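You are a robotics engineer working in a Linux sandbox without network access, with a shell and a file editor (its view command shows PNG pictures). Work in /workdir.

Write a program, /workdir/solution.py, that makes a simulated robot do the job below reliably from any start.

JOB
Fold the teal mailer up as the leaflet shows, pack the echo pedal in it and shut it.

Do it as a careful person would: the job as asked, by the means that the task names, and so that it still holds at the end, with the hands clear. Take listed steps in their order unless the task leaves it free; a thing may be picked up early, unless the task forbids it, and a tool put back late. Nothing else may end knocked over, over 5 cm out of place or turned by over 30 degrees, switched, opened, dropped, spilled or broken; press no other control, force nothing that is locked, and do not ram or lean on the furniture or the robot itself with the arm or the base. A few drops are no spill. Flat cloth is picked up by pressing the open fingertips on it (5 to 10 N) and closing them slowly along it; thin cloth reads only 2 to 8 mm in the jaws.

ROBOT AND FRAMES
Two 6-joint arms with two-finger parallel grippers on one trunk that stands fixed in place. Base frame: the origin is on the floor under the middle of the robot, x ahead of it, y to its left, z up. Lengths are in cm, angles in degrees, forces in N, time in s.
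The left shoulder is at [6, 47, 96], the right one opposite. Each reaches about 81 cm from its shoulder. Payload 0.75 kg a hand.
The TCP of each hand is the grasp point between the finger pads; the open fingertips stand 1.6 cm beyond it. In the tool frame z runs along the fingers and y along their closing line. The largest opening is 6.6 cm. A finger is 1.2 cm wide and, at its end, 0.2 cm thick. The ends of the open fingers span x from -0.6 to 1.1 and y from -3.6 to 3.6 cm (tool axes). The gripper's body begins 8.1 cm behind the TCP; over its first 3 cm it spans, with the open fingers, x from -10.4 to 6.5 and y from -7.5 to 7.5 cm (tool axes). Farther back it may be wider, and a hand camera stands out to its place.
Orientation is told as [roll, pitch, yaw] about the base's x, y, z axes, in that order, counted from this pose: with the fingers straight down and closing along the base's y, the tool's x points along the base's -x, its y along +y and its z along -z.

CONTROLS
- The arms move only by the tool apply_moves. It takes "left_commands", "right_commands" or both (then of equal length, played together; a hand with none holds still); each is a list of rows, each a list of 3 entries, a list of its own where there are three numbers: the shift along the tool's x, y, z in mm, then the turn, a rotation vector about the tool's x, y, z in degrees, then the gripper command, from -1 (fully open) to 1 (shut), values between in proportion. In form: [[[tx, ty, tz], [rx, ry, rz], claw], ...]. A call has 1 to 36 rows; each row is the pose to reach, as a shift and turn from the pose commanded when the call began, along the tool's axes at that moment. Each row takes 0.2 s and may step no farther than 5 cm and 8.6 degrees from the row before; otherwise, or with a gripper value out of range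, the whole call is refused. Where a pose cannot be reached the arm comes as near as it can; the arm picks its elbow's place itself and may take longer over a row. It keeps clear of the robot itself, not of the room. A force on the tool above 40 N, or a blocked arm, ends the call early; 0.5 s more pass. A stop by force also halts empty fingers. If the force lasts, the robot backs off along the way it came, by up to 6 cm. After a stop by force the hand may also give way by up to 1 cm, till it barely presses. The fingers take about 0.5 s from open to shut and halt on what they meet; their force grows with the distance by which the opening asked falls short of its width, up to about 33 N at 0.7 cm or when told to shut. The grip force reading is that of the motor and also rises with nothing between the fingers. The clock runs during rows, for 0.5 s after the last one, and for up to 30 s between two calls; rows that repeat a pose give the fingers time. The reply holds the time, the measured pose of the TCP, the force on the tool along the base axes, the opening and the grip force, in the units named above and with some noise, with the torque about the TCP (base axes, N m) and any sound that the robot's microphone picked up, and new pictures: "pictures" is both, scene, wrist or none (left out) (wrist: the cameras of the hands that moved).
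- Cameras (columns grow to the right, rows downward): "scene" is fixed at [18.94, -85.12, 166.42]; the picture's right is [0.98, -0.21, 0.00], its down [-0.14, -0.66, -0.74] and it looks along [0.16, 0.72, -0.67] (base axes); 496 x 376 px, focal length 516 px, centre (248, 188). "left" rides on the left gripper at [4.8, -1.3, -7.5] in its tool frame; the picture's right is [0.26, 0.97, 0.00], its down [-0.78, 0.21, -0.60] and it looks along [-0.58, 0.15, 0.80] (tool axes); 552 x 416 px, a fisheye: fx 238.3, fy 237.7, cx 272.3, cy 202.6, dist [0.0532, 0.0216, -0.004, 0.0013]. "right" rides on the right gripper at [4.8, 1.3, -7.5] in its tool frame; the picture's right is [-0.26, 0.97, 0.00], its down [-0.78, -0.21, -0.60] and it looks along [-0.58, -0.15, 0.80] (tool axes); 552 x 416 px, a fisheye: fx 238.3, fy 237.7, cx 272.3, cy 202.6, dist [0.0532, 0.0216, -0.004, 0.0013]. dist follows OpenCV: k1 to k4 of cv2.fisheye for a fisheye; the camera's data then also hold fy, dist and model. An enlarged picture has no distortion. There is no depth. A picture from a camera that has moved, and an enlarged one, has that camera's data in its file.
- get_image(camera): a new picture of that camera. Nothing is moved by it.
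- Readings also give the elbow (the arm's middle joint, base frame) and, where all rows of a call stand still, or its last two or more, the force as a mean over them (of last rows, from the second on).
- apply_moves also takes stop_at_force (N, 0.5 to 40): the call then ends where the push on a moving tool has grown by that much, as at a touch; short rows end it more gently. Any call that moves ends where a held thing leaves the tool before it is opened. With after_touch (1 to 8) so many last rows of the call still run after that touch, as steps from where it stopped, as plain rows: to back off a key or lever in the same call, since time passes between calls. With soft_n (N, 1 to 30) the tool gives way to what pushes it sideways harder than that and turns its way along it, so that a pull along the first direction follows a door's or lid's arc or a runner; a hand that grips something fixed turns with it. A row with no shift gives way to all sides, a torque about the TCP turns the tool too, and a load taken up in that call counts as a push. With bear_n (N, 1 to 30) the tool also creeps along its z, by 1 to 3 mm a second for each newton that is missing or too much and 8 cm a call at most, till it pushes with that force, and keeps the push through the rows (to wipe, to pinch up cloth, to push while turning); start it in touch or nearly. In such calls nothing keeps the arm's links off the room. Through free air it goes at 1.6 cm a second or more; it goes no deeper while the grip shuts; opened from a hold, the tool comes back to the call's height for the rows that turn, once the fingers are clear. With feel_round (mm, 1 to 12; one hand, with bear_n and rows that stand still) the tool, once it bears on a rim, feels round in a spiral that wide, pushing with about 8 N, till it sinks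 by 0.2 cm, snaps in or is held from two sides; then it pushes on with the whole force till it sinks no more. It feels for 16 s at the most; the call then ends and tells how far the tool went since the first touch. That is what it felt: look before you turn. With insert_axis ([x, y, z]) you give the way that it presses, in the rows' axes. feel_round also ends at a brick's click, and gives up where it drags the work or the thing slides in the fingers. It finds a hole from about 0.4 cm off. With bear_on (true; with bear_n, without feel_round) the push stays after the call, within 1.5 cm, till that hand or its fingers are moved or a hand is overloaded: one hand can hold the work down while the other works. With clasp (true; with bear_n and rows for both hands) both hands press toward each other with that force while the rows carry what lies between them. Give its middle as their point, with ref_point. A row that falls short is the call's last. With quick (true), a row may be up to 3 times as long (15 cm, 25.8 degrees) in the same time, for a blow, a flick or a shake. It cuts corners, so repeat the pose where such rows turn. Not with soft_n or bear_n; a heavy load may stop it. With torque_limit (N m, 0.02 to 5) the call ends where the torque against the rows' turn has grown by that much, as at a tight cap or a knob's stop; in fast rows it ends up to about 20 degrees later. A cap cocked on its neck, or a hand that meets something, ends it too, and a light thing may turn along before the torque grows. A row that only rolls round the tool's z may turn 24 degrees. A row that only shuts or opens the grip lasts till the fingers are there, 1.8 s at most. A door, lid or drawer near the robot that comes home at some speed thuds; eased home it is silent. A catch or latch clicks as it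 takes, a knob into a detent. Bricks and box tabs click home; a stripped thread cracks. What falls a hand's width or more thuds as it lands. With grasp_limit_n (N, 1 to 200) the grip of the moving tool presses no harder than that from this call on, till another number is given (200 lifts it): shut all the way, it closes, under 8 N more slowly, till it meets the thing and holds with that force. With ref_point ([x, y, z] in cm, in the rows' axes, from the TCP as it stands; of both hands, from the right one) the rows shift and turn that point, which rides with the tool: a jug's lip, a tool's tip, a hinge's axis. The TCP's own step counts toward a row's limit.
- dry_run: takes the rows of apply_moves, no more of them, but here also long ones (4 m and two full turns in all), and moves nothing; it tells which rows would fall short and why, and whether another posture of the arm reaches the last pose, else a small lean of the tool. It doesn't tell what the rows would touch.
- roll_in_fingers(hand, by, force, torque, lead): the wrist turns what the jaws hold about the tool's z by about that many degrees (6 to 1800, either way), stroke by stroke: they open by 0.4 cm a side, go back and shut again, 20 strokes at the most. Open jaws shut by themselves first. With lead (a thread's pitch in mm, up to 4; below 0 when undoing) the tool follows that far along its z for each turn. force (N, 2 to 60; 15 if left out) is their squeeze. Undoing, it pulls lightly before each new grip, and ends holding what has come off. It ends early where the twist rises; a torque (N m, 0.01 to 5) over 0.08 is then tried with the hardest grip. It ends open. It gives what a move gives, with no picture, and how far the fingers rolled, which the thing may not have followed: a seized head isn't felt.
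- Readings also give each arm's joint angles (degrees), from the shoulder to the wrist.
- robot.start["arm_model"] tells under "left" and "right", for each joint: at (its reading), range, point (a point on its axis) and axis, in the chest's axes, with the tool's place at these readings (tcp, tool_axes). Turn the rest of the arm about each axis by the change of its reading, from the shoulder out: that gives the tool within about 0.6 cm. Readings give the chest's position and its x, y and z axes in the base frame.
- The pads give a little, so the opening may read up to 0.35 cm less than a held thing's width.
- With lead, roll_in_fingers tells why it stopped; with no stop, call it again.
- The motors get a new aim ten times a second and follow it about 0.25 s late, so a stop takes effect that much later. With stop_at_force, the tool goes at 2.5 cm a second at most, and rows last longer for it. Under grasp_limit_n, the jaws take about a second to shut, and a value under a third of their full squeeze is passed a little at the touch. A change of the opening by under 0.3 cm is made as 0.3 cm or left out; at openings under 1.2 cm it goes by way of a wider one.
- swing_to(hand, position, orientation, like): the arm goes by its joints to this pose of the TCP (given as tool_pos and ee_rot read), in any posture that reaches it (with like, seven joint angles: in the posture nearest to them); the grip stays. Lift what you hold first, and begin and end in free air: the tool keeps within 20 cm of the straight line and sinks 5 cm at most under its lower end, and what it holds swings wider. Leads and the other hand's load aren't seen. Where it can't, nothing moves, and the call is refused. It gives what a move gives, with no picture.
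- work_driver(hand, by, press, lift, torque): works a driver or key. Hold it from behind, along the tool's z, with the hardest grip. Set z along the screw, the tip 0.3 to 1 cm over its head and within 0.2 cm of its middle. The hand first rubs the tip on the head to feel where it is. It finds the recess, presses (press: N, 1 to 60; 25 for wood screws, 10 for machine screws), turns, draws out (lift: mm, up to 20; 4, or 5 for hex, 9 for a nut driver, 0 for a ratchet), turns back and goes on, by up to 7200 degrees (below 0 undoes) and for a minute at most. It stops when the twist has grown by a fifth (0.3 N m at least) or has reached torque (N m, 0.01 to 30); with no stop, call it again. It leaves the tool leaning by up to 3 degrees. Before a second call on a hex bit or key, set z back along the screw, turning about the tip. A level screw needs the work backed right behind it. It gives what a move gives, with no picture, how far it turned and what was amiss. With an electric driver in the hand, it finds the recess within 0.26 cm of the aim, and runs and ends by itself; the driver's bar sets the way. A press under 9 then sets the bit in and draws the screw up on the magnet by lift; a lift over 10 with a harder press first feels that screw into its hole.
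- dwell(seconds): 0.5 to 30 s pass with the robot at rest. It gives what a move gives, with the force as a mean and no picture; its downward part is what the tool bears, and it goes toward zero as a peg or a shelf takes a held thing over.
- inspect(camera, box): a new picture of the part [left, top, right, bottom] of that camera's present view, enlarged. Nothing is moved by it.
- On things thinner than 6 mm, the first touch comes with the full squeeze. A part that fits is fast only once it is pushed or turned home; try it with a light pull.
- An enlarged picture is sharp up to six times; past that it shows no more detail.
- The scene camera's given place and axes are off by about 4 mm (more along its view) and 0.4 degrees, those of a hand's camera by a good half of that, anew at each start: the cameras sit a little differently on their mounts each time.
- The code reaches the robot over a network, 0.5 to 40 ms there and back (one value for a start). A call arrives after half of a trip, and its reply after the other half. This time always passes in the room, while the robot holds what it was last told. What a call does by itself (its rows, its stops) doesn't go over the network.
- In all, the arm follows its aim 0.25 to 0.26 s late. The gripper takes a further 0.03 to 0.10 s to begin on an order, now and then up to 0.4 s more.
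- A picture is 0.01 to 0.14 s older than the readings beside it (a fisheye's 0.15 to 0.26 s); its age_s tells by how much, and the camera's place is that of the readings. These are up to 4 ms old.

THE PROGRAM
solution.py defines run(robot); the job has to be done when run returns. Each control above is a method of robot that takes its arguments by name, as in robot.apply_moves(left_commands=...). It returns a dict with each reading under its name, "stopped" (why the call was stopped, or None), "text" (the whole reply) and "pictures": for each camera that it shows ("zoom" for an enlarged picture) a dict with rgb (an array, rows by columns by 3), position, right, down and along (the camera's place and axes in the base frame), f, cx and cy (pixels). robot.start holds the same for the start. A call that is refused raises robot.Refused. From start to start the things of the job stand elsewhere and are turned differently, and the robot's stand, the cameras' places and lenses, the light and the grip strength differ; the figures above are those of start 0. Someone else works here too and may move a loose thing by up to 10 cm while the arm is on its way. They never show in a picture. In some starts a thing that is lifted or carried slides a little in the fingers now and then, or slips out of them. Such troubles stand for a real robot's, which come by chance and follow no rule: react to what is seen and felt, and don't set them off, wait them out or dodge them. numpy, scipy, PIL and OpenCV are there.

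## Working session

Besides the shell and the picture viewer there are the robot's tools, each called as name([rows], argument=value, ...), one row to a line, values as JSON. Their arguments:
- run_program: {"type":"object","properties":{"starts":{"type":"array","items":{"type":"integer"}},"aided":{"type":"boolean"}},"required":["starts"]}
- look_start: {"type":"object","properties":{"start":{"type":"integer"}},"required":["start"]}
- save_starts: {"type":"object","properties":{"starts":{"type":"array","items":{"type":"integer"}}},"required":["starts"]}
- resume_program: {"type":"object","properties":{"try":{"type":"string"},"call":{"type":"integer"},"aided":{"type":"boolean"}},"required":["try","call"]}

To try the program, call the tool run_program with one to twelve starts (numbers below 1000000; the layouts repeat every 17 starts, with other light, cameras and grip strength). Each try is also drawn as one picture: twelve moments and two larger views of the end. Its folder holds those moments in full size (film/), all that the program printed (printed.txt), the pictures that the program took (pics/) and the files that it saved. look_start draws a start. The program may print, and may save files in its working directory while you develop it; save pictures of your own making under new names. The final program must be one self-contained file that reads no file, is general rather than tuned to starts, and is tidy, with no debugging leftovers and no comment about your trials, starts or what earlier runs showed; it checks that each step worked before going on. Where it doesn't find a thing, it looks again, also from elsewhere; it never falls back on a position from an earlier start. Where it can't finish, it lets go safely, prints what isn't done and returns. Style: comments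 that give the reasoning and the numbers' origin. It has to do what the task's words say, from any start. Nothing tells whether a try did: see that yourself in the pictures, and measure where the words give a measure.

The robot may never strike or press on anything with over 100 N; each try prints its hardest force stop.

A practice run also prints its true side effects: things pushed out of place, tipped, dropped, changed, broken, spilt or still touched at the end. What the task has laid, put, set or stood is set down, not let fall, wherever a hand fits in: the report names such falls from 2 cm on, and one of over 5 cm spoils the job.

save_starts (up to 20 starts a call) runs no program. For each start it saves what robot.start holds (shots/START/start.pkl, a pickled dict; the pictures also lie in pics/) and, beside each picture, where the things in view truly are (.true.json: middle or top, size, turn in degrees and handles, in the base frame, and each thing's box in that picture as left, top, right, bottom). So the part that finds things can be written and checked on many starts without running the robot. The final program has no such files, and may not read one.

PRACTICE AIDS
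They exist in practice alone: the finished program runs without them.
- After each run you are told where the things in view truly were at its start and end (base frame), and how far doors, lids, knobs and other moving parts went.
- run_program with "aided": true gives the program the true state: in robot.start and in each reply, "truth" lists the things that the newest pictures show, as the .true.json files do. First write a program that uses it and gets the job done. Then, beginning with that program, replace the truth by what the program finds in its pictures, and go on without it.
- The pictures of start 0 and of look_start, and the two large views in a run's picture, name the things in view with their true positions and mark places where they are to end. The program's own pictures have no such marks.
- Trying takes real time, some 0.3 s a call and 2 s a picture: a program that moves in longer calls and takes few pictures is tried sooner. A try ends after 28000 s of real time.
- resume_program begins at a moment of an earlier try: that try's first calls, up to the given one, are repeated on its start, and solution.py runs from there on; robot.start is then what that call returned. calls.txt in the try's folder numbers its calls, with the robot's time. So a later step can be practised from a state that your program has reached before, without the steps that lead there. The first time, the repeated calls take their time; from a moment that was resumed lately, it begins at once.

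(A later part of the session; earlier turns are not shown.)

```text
start 20666: the program ran to its end; ended at 678 s after 384 calls; force stops 0; side effects: none; picture: runs/050_start20666/film.png
truly, at the start (base frame, cm): teal mailer middle [29.7, -6.5, 74.1], turned -54.0 degrees; echo pedal middle [54.3, -24.2, 76.1], turned -100.0 degrees; teal mailer inside top [30.0, -6.3, 74.3], turned -54.0 degrees; teal mailer back wall middle [36.7, -1.4, 74.1], turned to -0.0 degrees (shut 90.0, open 0.0); teal mailer left back ear middle [29.5, 8.3, 74.1], turned to 0.0 degrees (shut 90.0, open 0.0); teal mailer lid middle [43.6, 3.6, 74.1], turned to -0.0 degrees (shut 90.0, open 0.0); teal mailer left lid wing middle [37.4, 12.3, 74.1], turned to 0.0 degrees (shut 90.0, open 0.0); teal mailer left outer wall middle [22.3, 3.7, 74.1], turned to -0.0 degrees (shut 90.0, open 0.0); teal mailer left wall top middle [20.5, 6.2, 74.1], turned to 0.0 degrees (shut 90.0, open 0.0); teal mailer tuck flap middle [50.2, 8.3, 74.1], turned to -0.0 degrees (shut 90.0, open 0.0); teal mailer right front ear middle [29.9, -21.3, 74.1], turned to -0.0 degrees (shut 90.0, open 0.0); teal mailer right inner wall middle [40.7, -21.7, 74.1], turned to 0.0 degrees (shut 90.0, open 0.0); teal mailer right back ear middle [43.7, -11.3, 74.1], turned to 0.0 degrees (shut 90.0, open 0.0); teal mailer right lid wing middle [50.0, -5.0, 74.1], turned to 0.0 degrees (shut 90.0, open 0.0); teal mailer right wall top middle [38.9, -19.2, 74.1], turned to 0.0 degrees (shut 90.0, open 0.0); teal mailer left inner wall middle [18.7, 8.7, 74.1], turned to 0.0 degrees (shut 90.0, open 0.0)
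truly, at the end (base frame, cm): teal mailer right wall top middle [34.0, -7.6, 79.6], turned to 92.5 degrees (shut 90.0, open 0.0); teal mailer left wall top middle [35.1, 11.4, 79.6], turned to 91.5 degrees (shut 90.0, open 0.0); teal mailer right lid wing middle [34.0, -6.8, 77.4], turned to 90.0 degrees (shut 90.0, open 0.0); teal mailer left lid wing middle [35.0, 10.6, 77.4], turned to 90.0 degrees (shut 90.0, open 0.0); teal mailer right outer wall middle [34.0, -7.9, 76.9], turned to 89.5 degrees (shut 90.0, open 0.0); teal mailer left outer wall middle [35.2, 11.7, 76.9], turned to 89.5 degrees (shut 90.0, open 0.0); teal mailer right inner wall middle [34.0, -7.2, 76.9], turned to 86.8 degrees (shut 90.0, open 0.0); teal mailer left inner wall middle [35.1, 11.0, 76.9], turned to 87.7 degrees (shut 90.0, open 0.0); teal mailer lid middle [34.6, 1.9, 79.4], turned to 90.9 degrees (shut 90.0, open 0.0); teal mailer front wall middle [28.6, 2.3, 76.9], turned to 89.0 degrees (shut 90.0, open 0.0); teal mailer tuck flap middle [28.9, 2.2, 76.8], turned to 88.6 degrees (shut 90.0, open 0.0); teal mailer back wall middle [40.4, 1.6, 76.9], turned to 91.4 degrees (shut 90.0, open 0.0); mailer leaflet middle [73.2, 10.2, 87.3], turned -95.0 degrees
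truly, parts that move: teal mailer back wall turns from 90 (shut) to 0 (open) degrees: -0 at the start, -0 to 144.4 on the way, 91.4 at the end; teal mailer left back ear turns from 90 (shut) to 0 (open) degrees: 0 at the start, -22.8 to 149.4 on the way, 89.5 at the end; teal mailer lid turns from 90 (shut) to 0 (open) degrees: -0 at the start, -2.6 to 90.9 on the way, 90.9 at the end; teal mailer left lid wing turns from 90 (shut) to 0 (open) degrees: 0 at the start, 0 to 155.9 on the way, 90 at the end; teal mailer left outer wall turns from 90 (shut) to 0 (open) degrees: -0 at the start, -0.1 to 90.5 on the way, 89.5 at the end; teal mailer left wall top turns from 90 (shut) to 0 (open) degrees: 0 at the start, 0 to 98.4 on the way, 91.5 at the end; teal mailer tuck flap turns from 90 (shut) to 0 (open) degrees: -0 at the start, -0.2 to 120.8 on the way, 88.6 at the end; teal mailer right front ear turns from 90 (shut) to 0 (open) degrees: -0 at the start, -17.1 to 152.4 on the way, 89.5 at the end
Trying again to move the mailer to raise the back wall.
The pedal is packed and the mailer is shut.

start 20703: the program ran to its end; ended at 652 s after 360 calls; force stops 0; side effects: none; picture: runs/050_start20703/film.png
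truly, at the start (base frame, cm): teal mailer middle [30.4, -0.9, 74.1], turned -117.0 degrees; echo pedal middle [55.8, -24.8, 76.1], turned -17.0 degrees; teal mailer inside top [30.8, -1.1, 74.3], turned -117.0 degrees; teal mailer right lid wing middle [41.1, -18.3, 74.1], turned to 0.0 degrees (shut 90.0, open 0.0); teal mailer right back ear middle [32.6, -15.6, 74.1], turned to 0.0 degrees (shut 90.0, open 0.0); teal mailer lid middle [45.7, -8.6, 74.1], turned to -0.0 degrees (shut 90.0, open 0.0); teal mailer tuck flap middle [53.0, -12.3, 74.1], turned to -0.0 degrees (shut 90.0, open 0.0); teal mailer back wall middle [38.2, -4.8, 74.1], turned to -0.0 degrees (shut 90.0, open 0.0); teal mailer right wall top middle [23.4, -15.0, 74.1], turned to 0.0 degrees (shut 90.0, open 0.0); teal mailer right outer wall middle [24.8, -12.2, 74.1], turned to -0.0 degrees (shut 90.0, open 0.0); teal mailer right inner wall middle [22.0, -17.7, 74.1], turned to 0.0 degrees (shut 90.0, open 0.0); teal mailer left front ear middle [28.2, 13.7, 74.1], turned to -0.0 degrees (shut 90.0, open 0.0); teal mailer front wall middle [22.7, 2.9, 74.1], turned to 0.0 degrees (shut 90.0, open 0.0); teal mailer left outer wall middle [36.1, 10.3, 74.1], turned to -0.0 degrees (shut 90.0, open 0.0); teal mailer left wall top middle [37.4, 13.1, 74.1], turned to 0.0 degrees (shut 90.0, open 0.0); teal mailer left inner wall middle [38.8, 15.8, 74.1], turned to 0.0 degrees (shut 90.0, open 0.0)
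truly, at the end (base frame, cm): teal mailer right wall top middle [34.4, -7.5, 79.6], turned to 92.7 degrees (shut 90.0, open 0.0); teal mailer left wall top middle [36.1, 11.5, 79.6], turned to 92.4 degrees (shut 90.0, open 0.0); teal mailer right lid wing middle [34.5, -6.5, 77.4], turned to 93.0 degrees (shut 90.0, open 0.0); teal mailer right outer wall middle [34.4, -7.8, 76.9], turned to 89.5 degrees (shut 90.0, open 0.0); teal mailer left lid wing middle [36.0, 10.7, 77.4], turned to 89.8 degrees (shut 90.0, open 0.0); teal mailer right inner wall middle [34.5, -7.1, 76.9], turned to 86.6 degrees (shut 90.0, open 0.0); teal mailer left outer wall middle [36.2, 11.8, 76.9], turned to 89.5 degrees (shut 90.0, open 0.0); teal mailer left inner wall middle [36.1, 11.1, 76.9], turned to 86.9 degrees (shut 90.0, open 0.0); teal mailer lid middle [35.3, 2.0, 79.4], turned to 90.9 degrees (shut 90.0, open 0.0); teal mailer front wall middle [29.4, 2.5, 76.9], turned to 89.0 degrees (shut 90.0, open 0.0); teal mailer tuck flap middle [29.7, 2.5, 76.8], turned to 88.6 degrees (shut 90.0, open 0.0); teal mailer back wall middle [41.1, 1.5, 76.9], turned to 91.4 degrees (shut 90.0, open 0.0)
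truly, parts that move: teal mailer right lid wing turns from 90 (shut) to 0 (open) degrees: 0 at the start, 0 to 160.3 on the way, 93 at the end; teal mailer right back ear turns from 90 (shut) to 0 (open) degrees: 0 at the start, -20.1 to 154.7 on the way, 89.5 at the end; teal mailer lid turns from 90 (shut) to 0 (open) degrees: -0 at the start, -2.7 to 90.9 on the way, 90.9 at the end; teal mailer tuck flap turns from 90 (shut) to 0 (open) degrees: -0 at the start, -0 to 120.8 on the way, 88.6 at the end; teal mailer back wall turns from 90 (shut) to 0 (open) degrees: -0 at the start, -0 to 144.9 on the way, 91.4 at the end; teal mailer right wall top turns from 90 (shut) to 0 (open) degrees: 0 at the start, -0.1 to 97.8 on the way, 92.7 at the end; teal mailer right outer wall turns from 90 (shut) to 0 (open) degrees: -0 at the start, -0.2 to 90.5 on the way, 89.5 at the end; teal mailer right inner wall turns from 90 (shut) to 0 (open) degrees: 0 at the start, -0.1 to 108.6 on the way, 86.6 at the end
The pedal is packed and the mailer is shut.

start 20740: the program ran to its end; ended at 664 s after 372 calls; force stops 0; side effects: none; picture: runs/050_start20740/film.png
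truly, at the start (base frame, cm): teal mailer middle [32.8, 9.0, 74.1], turned -76.0 degrees; echo pedal middle [58.2, -22.6, 76.1], turned 115.0 degrees; teal mailer inside top [33.2, 9.1, 74.3], turned -76.0 degrees; teal mailer back wall middle [41.2, 11.1, 74.1], turned to -0.0 degrees (shut 90.0, open 0.0); teal mailer left outer wall middle [29.7, 21.2, 74.1], turned to -0.0 degrees (shut 90.0, open 0.0); teal mailer front wall middle [24.4, 6.9, 74.1], turned to 0.0 degrees (shut 90.0, open 0.0); teal mailer left back ear middle [38.1, 22.8, 74.1], turned to 0.0 degrees (shut 90.0, open 0.0); teal mailer left wall top middle [28.9, 24.2, 74.1], turned to 0.0 degrees (shut 90.0, open 0.0); teal mailer left front ear middle [21.6, 18.6, 74.1], turned to -0.0 degrees (shut 90.0, open 0.0); teal mailer right outer wall middle [35.9, -3.2, 74.1], turned to -0.0 degrees (shut 90.0, open 0.0); teal mailer left inner wall middle [28.2, 27.2, 74.1], turned to 0.0 degrees (shut 90.0, open 0.0); teal mailer lid middle [49.4, 13.2, 74.1], turned to -0.0 degrees (shut 90.0, open 0.0); teal mailer right back ear middle [44.0, -0.6, 74.1], turned to 0.0 degrees (shut 90.0, open 0.0); teal mailer right front ear middle [27.5, -4.8, 74.1], turned to -0.0 degrees (shut 90.0, open 0.0); teal mailer left lid wing middle [46.9, 23.6, 74.1], turned to 0.0 degrees (shut 90.0, open 0.0); teal mailer right wall top middle [36.7, -6.2, 74.1], turned to 0.0 degrees (shut 90.0, open 0.0)
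truly, at the end (base frame, cm): teal mailer right wall top middle [33.6, -7.5, 79.6], turned to 92.4 degrees (shut 90.0, open 0.0); teal mailer left wall top middle [34.8, 11.5, 79.7], turned to 89.3 degrees (shut 90.0, open 0.0); teal mailer right lid wing middle [33.6, -6.7, 77.4], turned to 88.9 degrees (shut 90.0, open 0.0); teal mailer right outer wall middle [33.6, -7.8, 76.9], turned to 89.5 degrees (shut 90.0, open 0.0); teal mailer left lid wing middle [34.7, 10.7, 77.4], turned to 89.0 degrees (shut 90.0, open 0.0); teal mailer right inner wall middle [33.6, -7.1, 76.9], turned to 86.8 degrees (shut 90.0, open 0.0); teal mailer left outer wall middle [34.8, 11.8, 76.9], turned to 89.5 degrees (shut 90.0, open 0.0); teal mailer left inner wall middle [34.8, 11.1, 77.0], turned to 89.9 degrees (shut 90.0, open 0.0); teal mailer lid middle [34.2, 2.0, 79.4], turned to 90.9 degrees (shut 90.0, open 0.0); teal mailer front wall middle [28.2, 2.4, 76.9], turned to 89.0 degrees (shut 90.0, open 0.0); teal mailer tuck flap middle [28.5, 2.4, 76.8], turned to 88.6 degrees (shut 90.0, open 0.0); teal mailer back wall middle [40.0, 1.6, 76.9], turned to 91.4 degrees (shut 90.0, open 0.0)
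truly, parts that move: teal mailer back wall turns from 90 (shut) to 0 (open) degrees: -0 at the start, -0 to 144.1 on the way, 91.4 at the end; teal mailer left outer wall turns from 90 (shut) to 0 (open) degrees: -0 at the start, -0.1 to 90.5 on the way, 89.5 at the end; teal mailer front wall turns from 90 (shut) to 0 (open) degrees: 0 at the start, -0.1 to 143.7 on the way, 89 at the end; teal mailer left back ear turns from 90 (shut) to 0 (open) degrees: 0 at the start, -22.4 to 154.1 on the way, 89.5 at the end; teal mailer left wall top turns from 90 (shut) to 0 (open) degrees: 0 at the start, 0 to 95 on the way, 89.3 at the end; teal mailer left front ear turns from 90 (shut) to 0 (open) degrees: -0 at the start, -22.9 to 147.4 on the way, 89.5 at the end; teal mailer right outer wall turns from 90 (shut) to 0 (open) degrees: -0 at the start, -0.1 to 90.5 on the way, 89.5 at the end; teal mailer left inner wall turns from 90 (shut) to 0 (open) degrees: 0 at the start, 0 to 110.5 on the way, 89.9 at the end
The pedal is packed and the mailer is shut.

start 20777: the program ran to its end; ended at 706 s after 396 calls; force stops 0; side effects: none; picture: runs/050_start20777/film.png
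truly, at the start (base frame, cm): teal mailer middle [35.9, 0.0, 74.1], turned -117.0 degrees; echo pedal middle [59.6, -21.4, 76.1], turned -81.0 degrees; teal mailer inside top [36.3, -0.2, 74.3], turned -117.0 degrees; teal mailer front wall middle [28.2, 3.8, 74.1], turned to 0.0 degrees (shut 90.0, open 0.0); teal mailer left front ear middle [33.7, 14.6, 74.1], turned to -0.0 degrees (shut 90.0, open 0.0); teal mailer left outer wall middle [41.5, 11.2, 74.1], turned to -0.0 degrees (shut 90.0, open 0.0); teal mailer right front ear middle [22.9, -7.0, 74.1], turned to -0.0 degrees (shut 90.0, open 0.0); teal mailer left wall top middle [42.9, 14.0, 74.1], turned to 0.0 degrees (shut 90.0, open 0.0); teal mailer right outer wall middle [30.3, -11.3, 74.1], turned to -0.0 degrees (shut 90.0, open 0.0); teal mailer back wall middle [43.7, -3.9, 74.1], turned to -0.0 degrees (shut 90.0, open 0.0); teal mailer left inner wall middle [44.3, 16.7, 74.1], turned to 0.0 degrees (shut 90.0, open 0.0); teal mailer left back ear middle [48.9, 7.0, 74.1], turned to 0.0 degrees (shut 90.0, open 0.0); teal mailer right wall top middle [28.9, -14.1, 74.1], turned to 0.0 degrees (shut 90.0, open 0.0); teal mailer right inner wall middle [27.5, -16.8, 74.1], turned to 0.0 degrees (shut 90.0, open 0.0); teal mailer right back ear middle [38.1, -14.7, 74.1], turned to 0.0 degrees (shut 90.0, open 0.0); teal mailer lid middle [51.3, -7.7, 74.1], turned to -0.0 degrees (shut 90.0, open 0.0)
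truly, at the end (base frame, cm): teal mailer right wall top middle [34.8, -7.9, 79.6], turned to 92.3 degrees (shut 90.0, open 0.0); teal mailer left wall top middle [36.1, 11.1, 79.7], turned to 89.1 degrees (shut 90.0, open 0.0); teal mailer right lid wing middle [34.8, -7.0, 77.4], turned to 91.8 degrees (shut 90.0, open 0.0); teal mailer right outer wall middle [34.8, -8.2, 76.9], turned to 89.5 degrees (shut 90.0, open 0.0); teal mailer right inner wall middle [34.9, -7.5, 76.9], turned to 87.0 degrees (shut 90.0, open 0.0); teal mailer left lid wing middle [36.0, 10.3, 77.4], turned to 88.9 degrees (shut 90.0, open 0.0); teal mailer left outer wall middle [36.1, 11.4, 76.9], turned to 89.5 degrees (shut 90.0, open 0.0); teal mailer left inner wall middle [36.1, 10.7, 77.0], turned to 90.2 degrees (shut 90.0, open 0.0); teal mailer lid middle [35.5, 1.6, 79.4], turned to 90.9 degrees (shut 90.0, open 0.0); teal mailer front wall middle [29.5, 2.0, 76.9], turned to 89.0 degrees (shut 90.0, open 0.0); teal mailer tuck flap middle [29.8, 2.0, 76.8], turned to 88.7 degrees (shut 90.0, open 0.0); teal mailer back wall middle [41.3, 1.2, 76.9], turned to 91.4 degrees (shut 90.0, open 0.0); mailer leaflet middle [74.2, 9.2, 87.3], turned -76.0 degrees
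truly, parts that move: teal mailer front wall turns from 90 (shut) to 0 (open) degrees: 0 at the start, -0.1 to 144.2 on the way, 89 at the end; teal mailer left front ear turns from 90 (shut) to 0 (open) degrees: -0 at the start, -23 to 147.2 on the way, 89.5 at the end; teal mailer left outer wall turns from 90 (shut) to 0 (open) degrees: -0 at the start, -0.1 to 90.5 on the way, 89.5 at the end; teal mailer right front ear turns from 90 (shut) to 0 (open) degrees: -0 at the start, -17.6 to 152 on the way, 89.5 at the end; teal mailer left wall top turns from 90 (shut) to 0 (open) degrees: 0 at the start, 0 to 98.1 on the way, 89.1 at the end; teal mailer right outer wall turns from 90 (shut) to 0 (open) degrees: -0 at the start, -0.2 to 90.4 on the way, 89.5 at the end; teal mailer back wall turns from 90 (shut) to 0 (open) degrees: -0 at the start, -0 to 144.6 on the way, 91.4 at the end; teal mailer left inner wall turns from 90 (shut) to 0 (open) degrees: 0 at the start, 0 to 108.9 on the way, 90.2 at the end
Trying again to roll the right side wall.
The pedal is packed and the mailer is shut.

start 20814: the program ran to its end; ended at 652 s after 358 calls; force stops 0; side effects: none; picture: runs/050_start20814/film.png
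truly, at the start (base frame, cm): teal mailer middle [30.5, 0.3, 74.1], turned -56.0 degrees; echo pedal middle [55.9, -22.1, 76.1], turned -94.0 degrees; teal mailer inside top [30.8, 0.5, 74.3], turned -56.0 degrees; teal mailer left back ear middle [30.8, 15.0, 74.1], turned to 0.0 degrees (shut 90.0, open 0.0); teal mailer back wall middle [37.7, 5.1, 74.1], turned to -0.0 degrees (shut 90.0, open 0.0); teal mailer left lid wing middle [38.8, 18.8, 74.1], turned to 0.0 degrees (shut 90.0, open 0.0); teal mailer left outer wall middle [23.4, 10.7, 74.1], turned to -0.0 degrees (shut 90.0, open 0.0); teal mailer lid middle [44.7, 9.9, 74.1], turned to -0.0 degrees (shut 90.0, open 0.0); teal mailer left wall top middle [21.7, 13.2, 74.1], turned to 0.0 degrees (shut 90.0, open 0.0); teal mailer right inner wall middle [41.0, -15.2, 74.1], turned to 0.0 degrees (shut 90.0, open 0.0); teal mailer left inner wall middle [20.0, 15.8, 74.1], turned to 0.0 degrees (shut 90.0, open 0.0); teal mailer right wall top middle [39.3, -12.7, 74.1], turned to 0.0 degrees (shut 90.0, open 0.0); teal mailer right front ear middle [30.2, -14.5, 74.1], turned to -0.0 degrees (shut 90.0, open 0.0); teal mailer right outer wall middle [37.6, -10.2, 74.1], turned to -0.0 degrees (shut 90.0, open 0.0); teal mailer tuck flap middle [51.4, 14.4, 74.1], turned to -0.0 degrees (shut 90.0, open 0.0); teal mailer left front ear middle [16.7, 5.5, 74.1], turned to -0.0 degrees (shut 90.0, open 0.0)
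truly, at the end (base frame, cm): teal mailer right wall top middle [33.2, -8.1, 79.6], turned to 93.6 degrees (shut 90.0, open 0.0); teal mailer left wall top middle [34.7, 10.8, 79.6], turned to 92.7 degrees (shut 90.0, open 0.0); teal mailer right lid wing middle [33.3, -7.2, 77.4], turned to 92.3 degrees (shut 90.0, open 0.0); teal mailer right outer wall middle [33.2, -8.5, 76.9], turned to 89.5 degrees (shut 90.0, open 0.0); teal mailer right inner wall middle [33.3, -7.8, 76.9], turned to 85.7 degrees (shut 90.0, open 0.0); teal mailer left lid wing middle [34.6, 10.1, 77.4], turned to 88.9 degrees (shut 90.0, open 0.0); teal mailer left outer wall middle [34.8, 11.2, 76.9], turned to 89.5 degrees (shut 90.0, open 0.0); teal mailer left inner wall middle [34.7, 10.5, 76.9], turned to 86.6 degrees (shut 90.0, open 0.0); teal mailer lid middle [34.0, 1.4, 79.4], turned to 90.9 degrees (shut 90.0, open 0.0); teal mailer front wall middle [28.0, 1.8, 76.9], turned to 88.5 degrees (shut 90.0, open 0.0); teal mailer tuck flap middle [28.4, 1.8, 76.8], turned to 88.6 degrees (shut 90.0, open 0.0); teal mailer back wall middle [39.8, 0.9, 76.9], turned to 91.4 degrees (shut 90.0, open 0.0); mailer leaflet middle [72.0, 9.4, 87.3], turned -89.0 degrees
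truly, parts that move: teal mailer left back ear turns from 90 (shut) to 0 (open) degrees: 0 at the start, -22.9 to 148.1 on the way, 89.5 at the end; teal mailer back wall turns from 90 (shut) to 0 (open) degrees: -0 at the start, -0 to 144.4 on the way, 91.4 at the end; teal mailer left lid wing turns from 90 (shut) to 0 (open) degrees: 0 at the start, 0 to 149.5 on the way, 88.9 at the end; teal mailer left outer wall turns from 90 (shut) to 0 (open) degrees: -0 at the start, -0.1 to 90.4 on the way, 89.5 at the end; teal mailer lid turns from 90 (shut) to 0 (open) degrees: -0 at the start, -2.3 to 90.9 on the way, 90.9 at the end; teal mailer left wall top turns from 90 (shut) to 0 (open) degrees: 0 at the start, 0 to 96.6 on the way, 92.7 at the end; teal mailer right inner wall turns from 90 (shut) to 0 (open) degrees: 0 at the start, -0.1 to 110 on the way, 85.7 at the end; teal mailer left inner wall turns from 90 (shut) to 0 (open) degrees: 0 at the start, 0 to 109.8 on the way, 86.6 at the end
The pedal is packed and the mailer is shut.

start 20851: the program ran to its end; ended at 642 s after 360 calls; force stops 0; side effects: none; picture: runs/050_start20851/film.png
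truly, at the start (base frame, cm): teal mailer middle [33.0, 4.2, 74.1], turned -67.0 degrees; echo pedal middle [57.5, -24.2, 76.1], turned 22.0 degrees; teal mailer inside top [33.4, 4.3, 74.3], turned -67.0 degrees; teal mailer back wall middle [41.0, 7.6, 74.1], turned to -0.0 degrees (shut 90.0, open 0.0); teal mailer left outer wall middle [28.0, 15.8, 74.1], turned to -0.0 degrees (shut 90.0, open 0.0); teal mailer left back ear middle [36.0, 18.7, 74.1], turned to 0.0 degrees (shut 90.0, open 0.0); teal mailer front wall middle [25.1, 0.8, 74.1], turned to 0.0 degrees (shut 90.0, open 0.0); teal mailer left wall top middle [26.8, 18.6, 74.1], turned to 0.0 degrees (shut 90.0, open 0.0); teal mailer left front ear middle [20.4, 11.9, 74.1], turned to -0.0 degrees (shut 90.0, open 0.0); teal mailer lid middle [48.7, 11.0, 74.1], turned to -0.0 degrees (shut 90.0, open 0.0); teal mailer left inner wall middle [25.6, 21.4, 74.1], turned to 0.0 degrees (shut 90.0, open 0.0); teal mailer right inner wall middle [40.4, -13.0, 74.1], turned to 0.0 degrees (shut 90.0, open 0.0); teal mailer right outer wall middle [38.0, -7.4, 74.1], turned to -0.0 degrees (shut 90.0, open 0.0); teal mailer right back ear middle [45.6, -3.6, 74.1], turned to 0.0 degrees (shut 90.0, open 0.0); teal mailer left lid wing middle [44.7, 20.8, 74.1], turned to 0.0 degrees (shut 90.0, open 0.0); teal mailer right wall top middle [39.2, -10.2, 74.1], turned to 0.0 degrees (shut 90.0, open 0.0)
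truly, at the end (base frame, cm): teal mailer right wall top middle [33.4, -6.6, 79.6], turned to 92.8 degrees (shut 90.0, open 0.0); teal mailer left wall top middle [35.2, 12.3, 79.7], turned to 88.3 degrees (shut 90.0, open 0.0); teal mailer right lid wing middle [33.4, -5.8, 77.4], turned to 88.9 degrees (shut 90.0, open 0.0); teal mailer right outer wall middle [33.4, -6.9, 76.9], turned to 89.5 degrees (shut 90.0, open 0.0); teal mailer left lid wing middle [35.1, 11.4, 77.4], turned to 94.5 degrees (shut 90.0, open 0.0); teal mailer right inner wall middle [33.4, -6.2, 76.9], turned to 86.5 degrees (shut 90.0, open 0.0); teal mailer left outer wall middle [35.2, 12.7, 76.9], turned to 89.5 degrees (shut 90.0, open 0.0); teal mailer left inner wall middle [35.2, 12.0, 77.0], turned to 90.9 degrees (shut 90.0, open 0.0); teal mailer lid middle [34.3, 2.9, 79.4], turned to 90.9 degrees (shut 90.0, open 0.0); teal mailer front wall middle [28.4, 3.4, 76.9], turned to 89.0 degrees (shut 90.0, open 0.0); teal mailer tuck flap middle [28.7, 3.4, 76.8], turned to 88.6 degrees (shut 90.0, open 0.0); teal mailer back wall middle [40.1, 2.3, 76.9], turned to 91.4 degrees (shut 90.0, open 0.0)
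truly, parts that move: teal mailer back wall turns from 90 (shut) to 0 (open) degrees: -0 at the start, -0 to 143.2 on the way, 91.4 at the end; teal mailer left outer wall turns from 90 (shut) to 0 (open) degrees: -0 at the start, -0.1 to 90.5 on the way, 89.5 at the end; teal mailer left back ear turns from 90 (shut) to 0 (open) degrees: 0 at the start, -21.2 to 151.2 on the way, 89.5 at the end; teal mailer front wall turns from 90 (shut) to 0 (open) degrees: 0 at the start, -0.2 to 143.3 on the way, 89 at the end; teal mailer left wall top turns from 90 (shut) to 0 (open) degrees: 0 at the start, 0 to 95.5 on the way, 88.3 at the end; teal mailer left front ear turns from 90 (shut) to 0 (open) degrees: -0 at the start, -22.6 to 149.8 on the way, 89.5 at the end; teal mailer lid turns from 90 (shut) to 0 (open) degrees: -0 at the start, -2.4 to 90.9 on the way, 90.9 at the end; teal mailer left inner wall turns from 90 (shut) to 0 (open) degrees: 0 at the start, 0 to 110.8 on the way, 90.9 at the end
The pedal is packed and the mailer is shut.
```

View /workdir/runs/050_start20777/film.png

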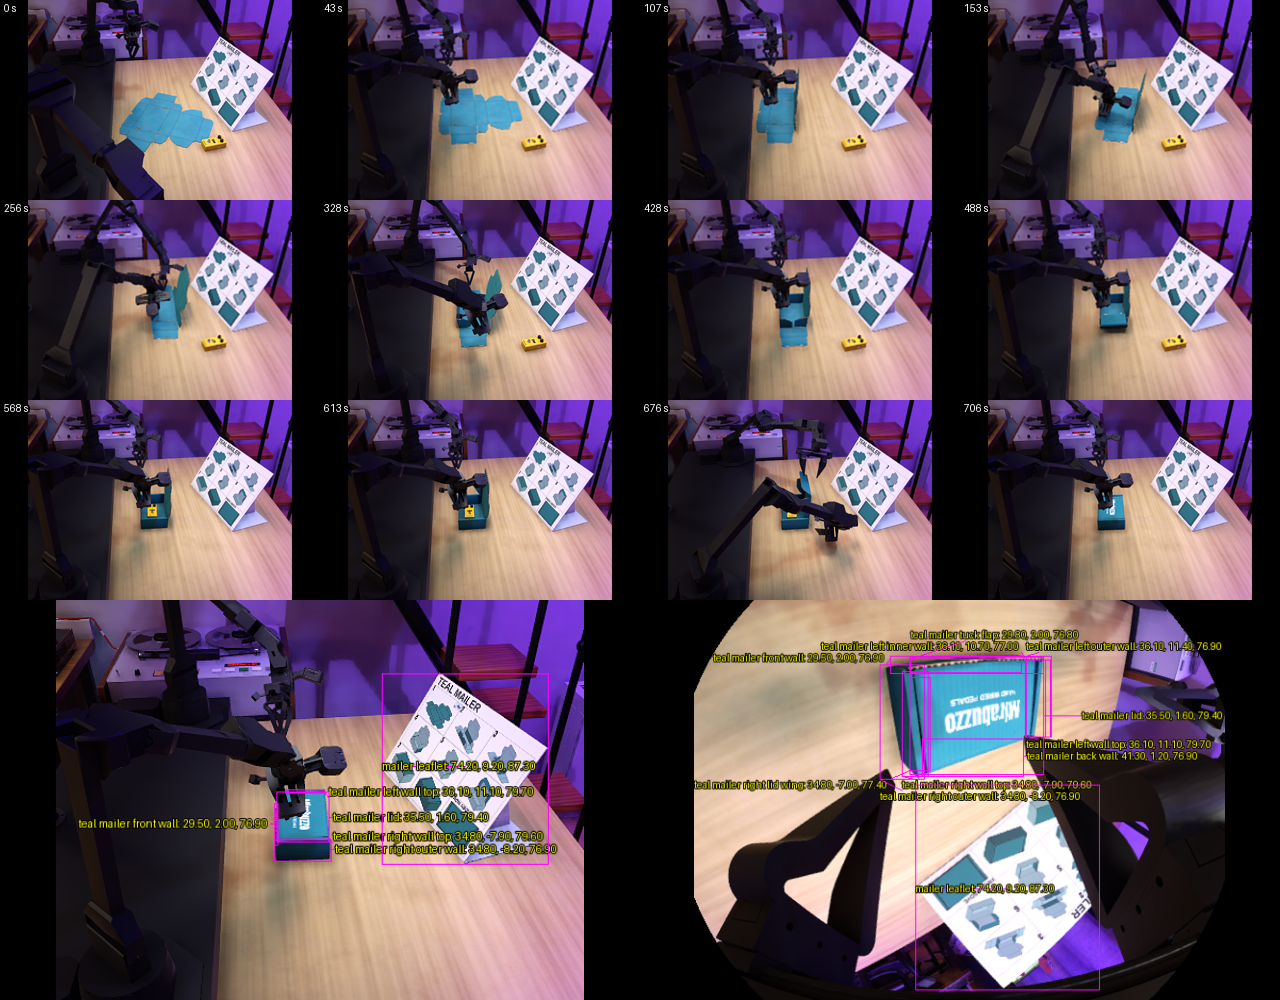

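```bash
cd /workdir
for d in runs/050_*; do echo "== $d"; cat $d/printed.txt | head -8; done; ls runs/050_start20777 runs/050_start20777/film; cmp solution.py /tmp/final_050.py && echo same
```

```text
== runs/050_start20444
The pedal is packed and the mailer is shut.
== runs/050_start20481
The pedal is packed and the mailer is shut.
== runs/050_start20518
The pedal is packed and the mailer is shut.
== runs/050_start20555
The pedal is packed and the mailer is shut.
== runs/050_start20592
The pedal is packed and the mailer is shut.
== runs/050_start20629
The pedal is packed and the mailer is shut.
== runs/050_start20666
Trying again to move the mailer to raise the back wall.
The pedal is packed and the mailer is shut.
== runs/050_start20703
The pedal is packed and the mailer is shut.
== runs/050_start20740
The pedal is packed and the mailer is shut.
== runs/050_start20777
Trying again to roll the right side wall.
The pedal is packed and the mailer is shut.
== runs/050_start20814
The pedal is packed and the mailer is shut.
== runs/050_start20851
The pedal is packed and the mailer is shut.
runs/050_start20777:
calls.txt
film
film.png
pics
printed.txt
solution.py

runs/050_start20777/film:
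00_0s.png
01_43s.png
02_107s.png
03_153s.png
04_256s.png
05_328s.png
06_428s.png
07_488s.png
08_568s.png
09_613s.png
10_676s.png
11_706s.png
same
```

```bash
cd /workdir && python3 - <<'E'
import glob,cv2,numpy as np,json,os
rows=[]
tiles=[]
for d in sorted(glob.glob('runs/050_*')):
    f=sorted(glob.glob(d+'/film/*.png'))
    ims=[cv2.imread(x) for x in f]
    h,w=ims[0].shape[:2]
    def crop(im): 
        return cv2.resize(im[int(h*.32):int(h*.80),int(w*.30):int(w*.66)],(210,210),interpolation=cv2.INTER_CUBIC)
    t=np.hstack([crop(ims[9]),crop(ims[11])])
    cv2.putText(t,d[-5:]+' '+os.path.basename(f[9])[3:-4],(4,16),0,.5,(255,255,255),1)
    tiles.append(t)
cv2.imwrite('m1.png',np.vstack([np.hstack(tiles[i:i+3]) for i in range(0,12,3)]))
E
head -5 runs/050_start20777/calls.txt; grep -nE "click|thud|stop|left the tool" runs/050_start20777/calls.txt | cut -c1-200 | head -30; grep -cE "thud" runs/050_*/calls.txt; cat rp.py
```

```text
1 1.6 s swing_to
2 4.1 s swing_to
3 5.7 s apply_moves
4 5.7 s get_image
5 5.7 s get_image
runs/050_start20444/calls.txt:0
runs/050_start20481/calls.txt:0
runs/050_start20518/calls.txt:0
runs/050_start20555/calls.txt:0
runs/050_start20592/calls.txt:0
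runs/050_start20629/calls.txt:0
runs/050_start20666/calls.txt:0
runs/050_start20703/calls.txt:0
runs/050_start20740/calls.txt:0
runs/050_start20777/calls.txt:0
runs/050_start20814/calls.txt:0
runs/050_start20851/calls.txt:0
"""offline replay of an unaided run's looks with the current sources: rp.py RUN..."""
import glob,pickle,sys,json,os,time,numpy as np
from PIL import Image
SRC=os.environ.get('SRC','/workdir/src')
exec(''.join(open(f).read() for f in sorted(glob.glob(SRC+'/[a-z]_*.py'))))
np.set_printoptions(precision=2,suppress=True,linewidth=200)
def short(n): return n if ' ' not in n else n[0]+'.'+{'outer':'O','top':'W','inner':'I','front ear':'fe','back ear':'be','wing':'wg'}[n.split(' ',1)[1]]
def mstr(m): return f"[{m.place[0]:.2f} {m.place[1]:.2f} h{m.heading:.1f}] "+' '.join(f"{short(n)}{a:.0f}" for n,a in m.angles.items() if abs(a)>=.7)
def cam(p): return np.array(p['position']),np.column_stack([p[k] for k in ('right','down','along')])
class End(Exception): pass
class Fake:
    class Refused(Exception): pass
    def __init__(s,d):
        s.start=pickle.load(open(f'/workdir/shots/{int(d.split("start")[-1])%17}/start.pkl','rb'))
        s.files=sorted(glob.glob(d+'/pics/*.png'),key=lambda f:int(f.split('/')[-1].split('_')[0]))[3:]
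    def get_image(s,camera):
        if not s.files or not s.files[0].endswith(camera+'.png'): raise End(camera,s.files[:1])
        s.last=f=s.files.pop(0); return {'pictures':{camera:dict(json.load(open(f[:-4]+'.json')),rgb=np.array(Image.open(f).convert('RGB')))}}
class H(Hands):
    def swing(s,hand,tip,axes): s[hand].goal=(tip,axes,s[hand].goal[2]); s[hand].sure=True
    def play(s,paths,**k):
        for h,p in paths.items():
            if p: s[h].goal=p[-1][:3]; s[h].command=s[h].goal; s[h].width=max(p[-1][2],.2)
class R(Job):
    quiet=False
    def __init__(s,d):
        r=Fake(d); Job.__init__(s,r); s.hands=H(r); s.clicks.update(left=2,right=2); s.mounts={}; s.looks=[]
        for h in HANDS:
            p,A=cam(r.start['pictures'][h]); a=s.hands[h]; s.mounts[h]=(a.axes.T@(p-a.tcp),a.axes.T@A)
    def views(s,cameras=('left','right','scene')):
        V=[]
        for c in cameras:
            pic=s.robot.get_image(c)['pictures'][c]; a=s.hands.arms.get(c)
            if a:
                p,A=cam(pic); t,M=s.mounts[c]; a.axes=Rotation.from_matrix(A@M.T).as_matrix(); a.tcp=p-a.axes@t; a.joints=a.solve(a.tcp+a.axes@TIP,a.axes)[0]
            V.append(View(pic,a,s.scene_error))
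        s.V=V; return V
    def wait(s,t): pass
    def holds_pedal(s,h): return s.hands[h].command[2]==0
    def fingertip(s,hand,finger):
        tip,axes,w=s.hands[hand].goal; return s.mailer.local(tip+finger*SIDE[hand]*w/2*axes[:,1])+(.25,0,0)
    def note(s,*a): pass
    def log(s,*a):
        if a[0]=='share': s.share=a[1]
    def begin(s,name): s.name=name
    def look(s,before):
        e=s.mailer; Job.look(s,before); s.looks.append((s.name,e,before,s.mailer,s.V,s.share))
        if not s.quiet: print(f'{s.name[:28]:28}',s.robot.last.split('/')[-1][:3],s.share,mstr(s.mailer),flush=True)
def replay(d,quiet=False):
    J=R(d); J.quiet=quiet
    try: J.work(); J.end='done' if not J.undone() else str(J.undone())
    except (End,GiveUp) as e: J.end=repr(e)
    return J
if __name__=='__main__':
    for d in sys.argv[1:]:
        J=replay(d); print(d,J.end,len(J.robot.files))
        pickle.dump([(n,*[(m.place,m.heading,m.angles) for m in (e,b,r)]) for n,e,b,r,V,sh in J.looks],open('/tmp/looks_'+d.split('start')[-1]+'.pkl','wb'))
```

View /workdir/m1.png

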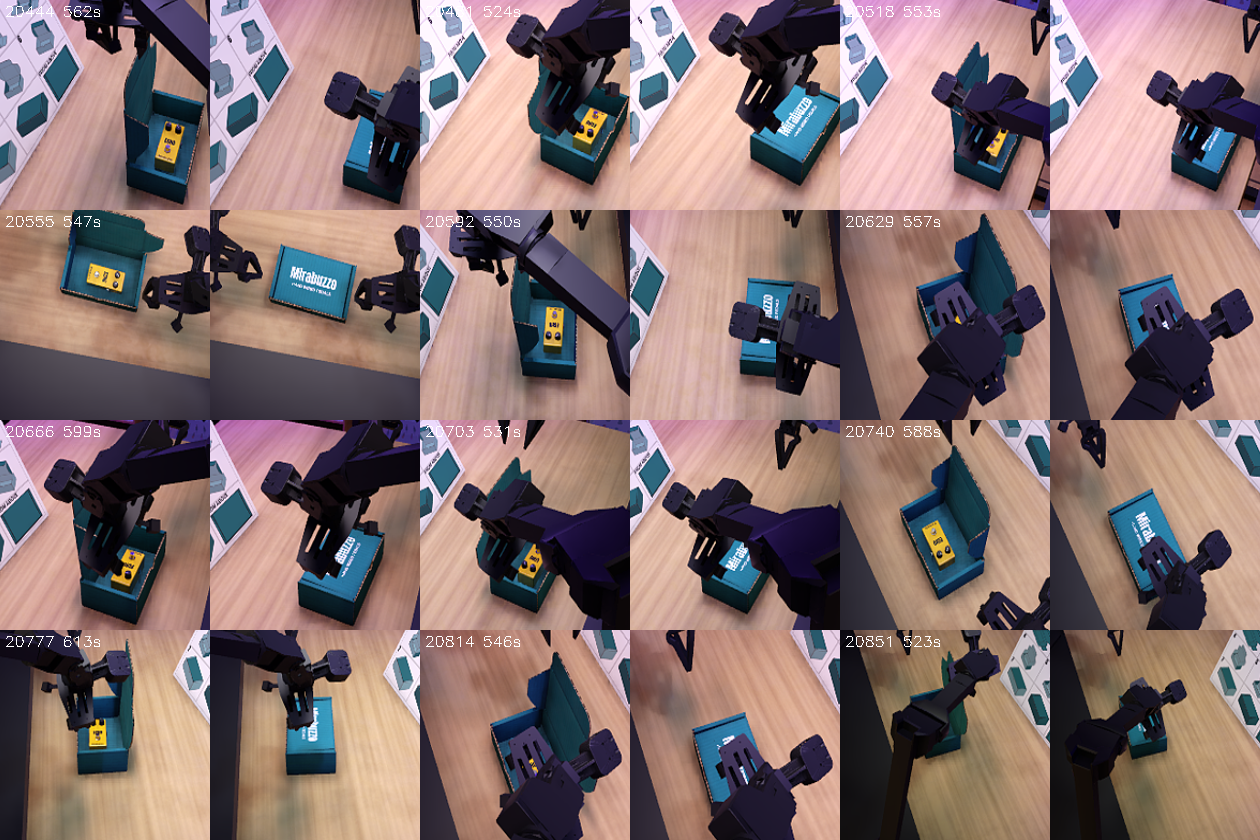

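```bash
cd /workdir && (timeout 500 python3 rp.py runs/050_start20777 > /tmp/r1.txt 2>&1 & timeout 500 python3 rp.py runs/050_start20666 > /tmp/r2.txt 2>&1; wait); grep -nE "side|Trying|done" /tmp/r1.txt | cut -c1-220; echo; head -6 /tmp/r2.txt | cut -c1-200
python3 - <<'E'
import glob,cv2,numpy as np
t=[]
for s in (20629,20814,20851):
    f=sorted(glob.glob(f'runs/050_start{s}/pics/*.png'),key=lambda f:int(f.split('/')[-1].split('_')[0]))
    L=[x for x in f if x.endswith('left.png')]
    ims=[cv2.resize(cv2.imread(x),(320,241)) for x in (L[-6],L[-4],L[-2],L[-1])]
    r=np.hstack(ims); cv2.putText(r,str(s),(4,16),0,.5,(255,255,255),1); t.append(r)
cv2.imwrite('m2.png',np.vstack(t))
E
```

```text
11:roll the left side wall      274 0.77 [36.22 2.87 h-1.3] front89 back83 lid2 flap1 l.O89 l.W90 l.I90 l.fe85 l.be85 r.O-1 r.W2 r.fe86 r.be86
12:roll the right side wall     306 0.72 [36.45 2.82 h-1.7] front89 back84 lid2 flap1 l.O90 l.W90 l.I90 l.fe84 l.be84 l.wg1 r.O51 r.W32 r.I81 r.fe90 r.be83
13:Trying again to roll the right side wall.
14:roll the right side wall     332 0.7 [36.73 2.65 h-2.0] front89 back84 lid2 flap1 l.O89 l.W90 l.I90 l.fe84 l.be83 l.wg1 r.O89 r.W90 r.I90 r.fe89 r.be83
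21:runs/050_start20777 done 0

move the mailer to raise the 042 0.91 [31.48 2.77 h8.0] front1 flap-1 l.be1 r.be1
Trying again to move the mailer to raise the back wall.
move the mailer to raise the 057 0.89 [31.60 4.95 h0.5] front1 flap-1 l.O1 l.be1 r.O1 r.W-1 r.I-1 r.fe1 r.be1
raise the back wall          095 0.9 [30.67 5.50 h-5.2] back81 lid2 flap1 l.W1 l.be3 r.be-7 r.wg1
move the mailer to raise the 109 0.89 [41.13 5.31 h-13.8] back77 lid1 flap1 l.fe1 l.be2 l.wg1 r.fe1 r.be-7 r.wg1
raise the front wall         142 0.7 [41.75 5.39 h-11.1] front84 back76 flap3 l.W1 l.fe1 l.be2 l.wg1 r.O-1 r.W1 r.fe-4 r.be-8 r.wg1
```

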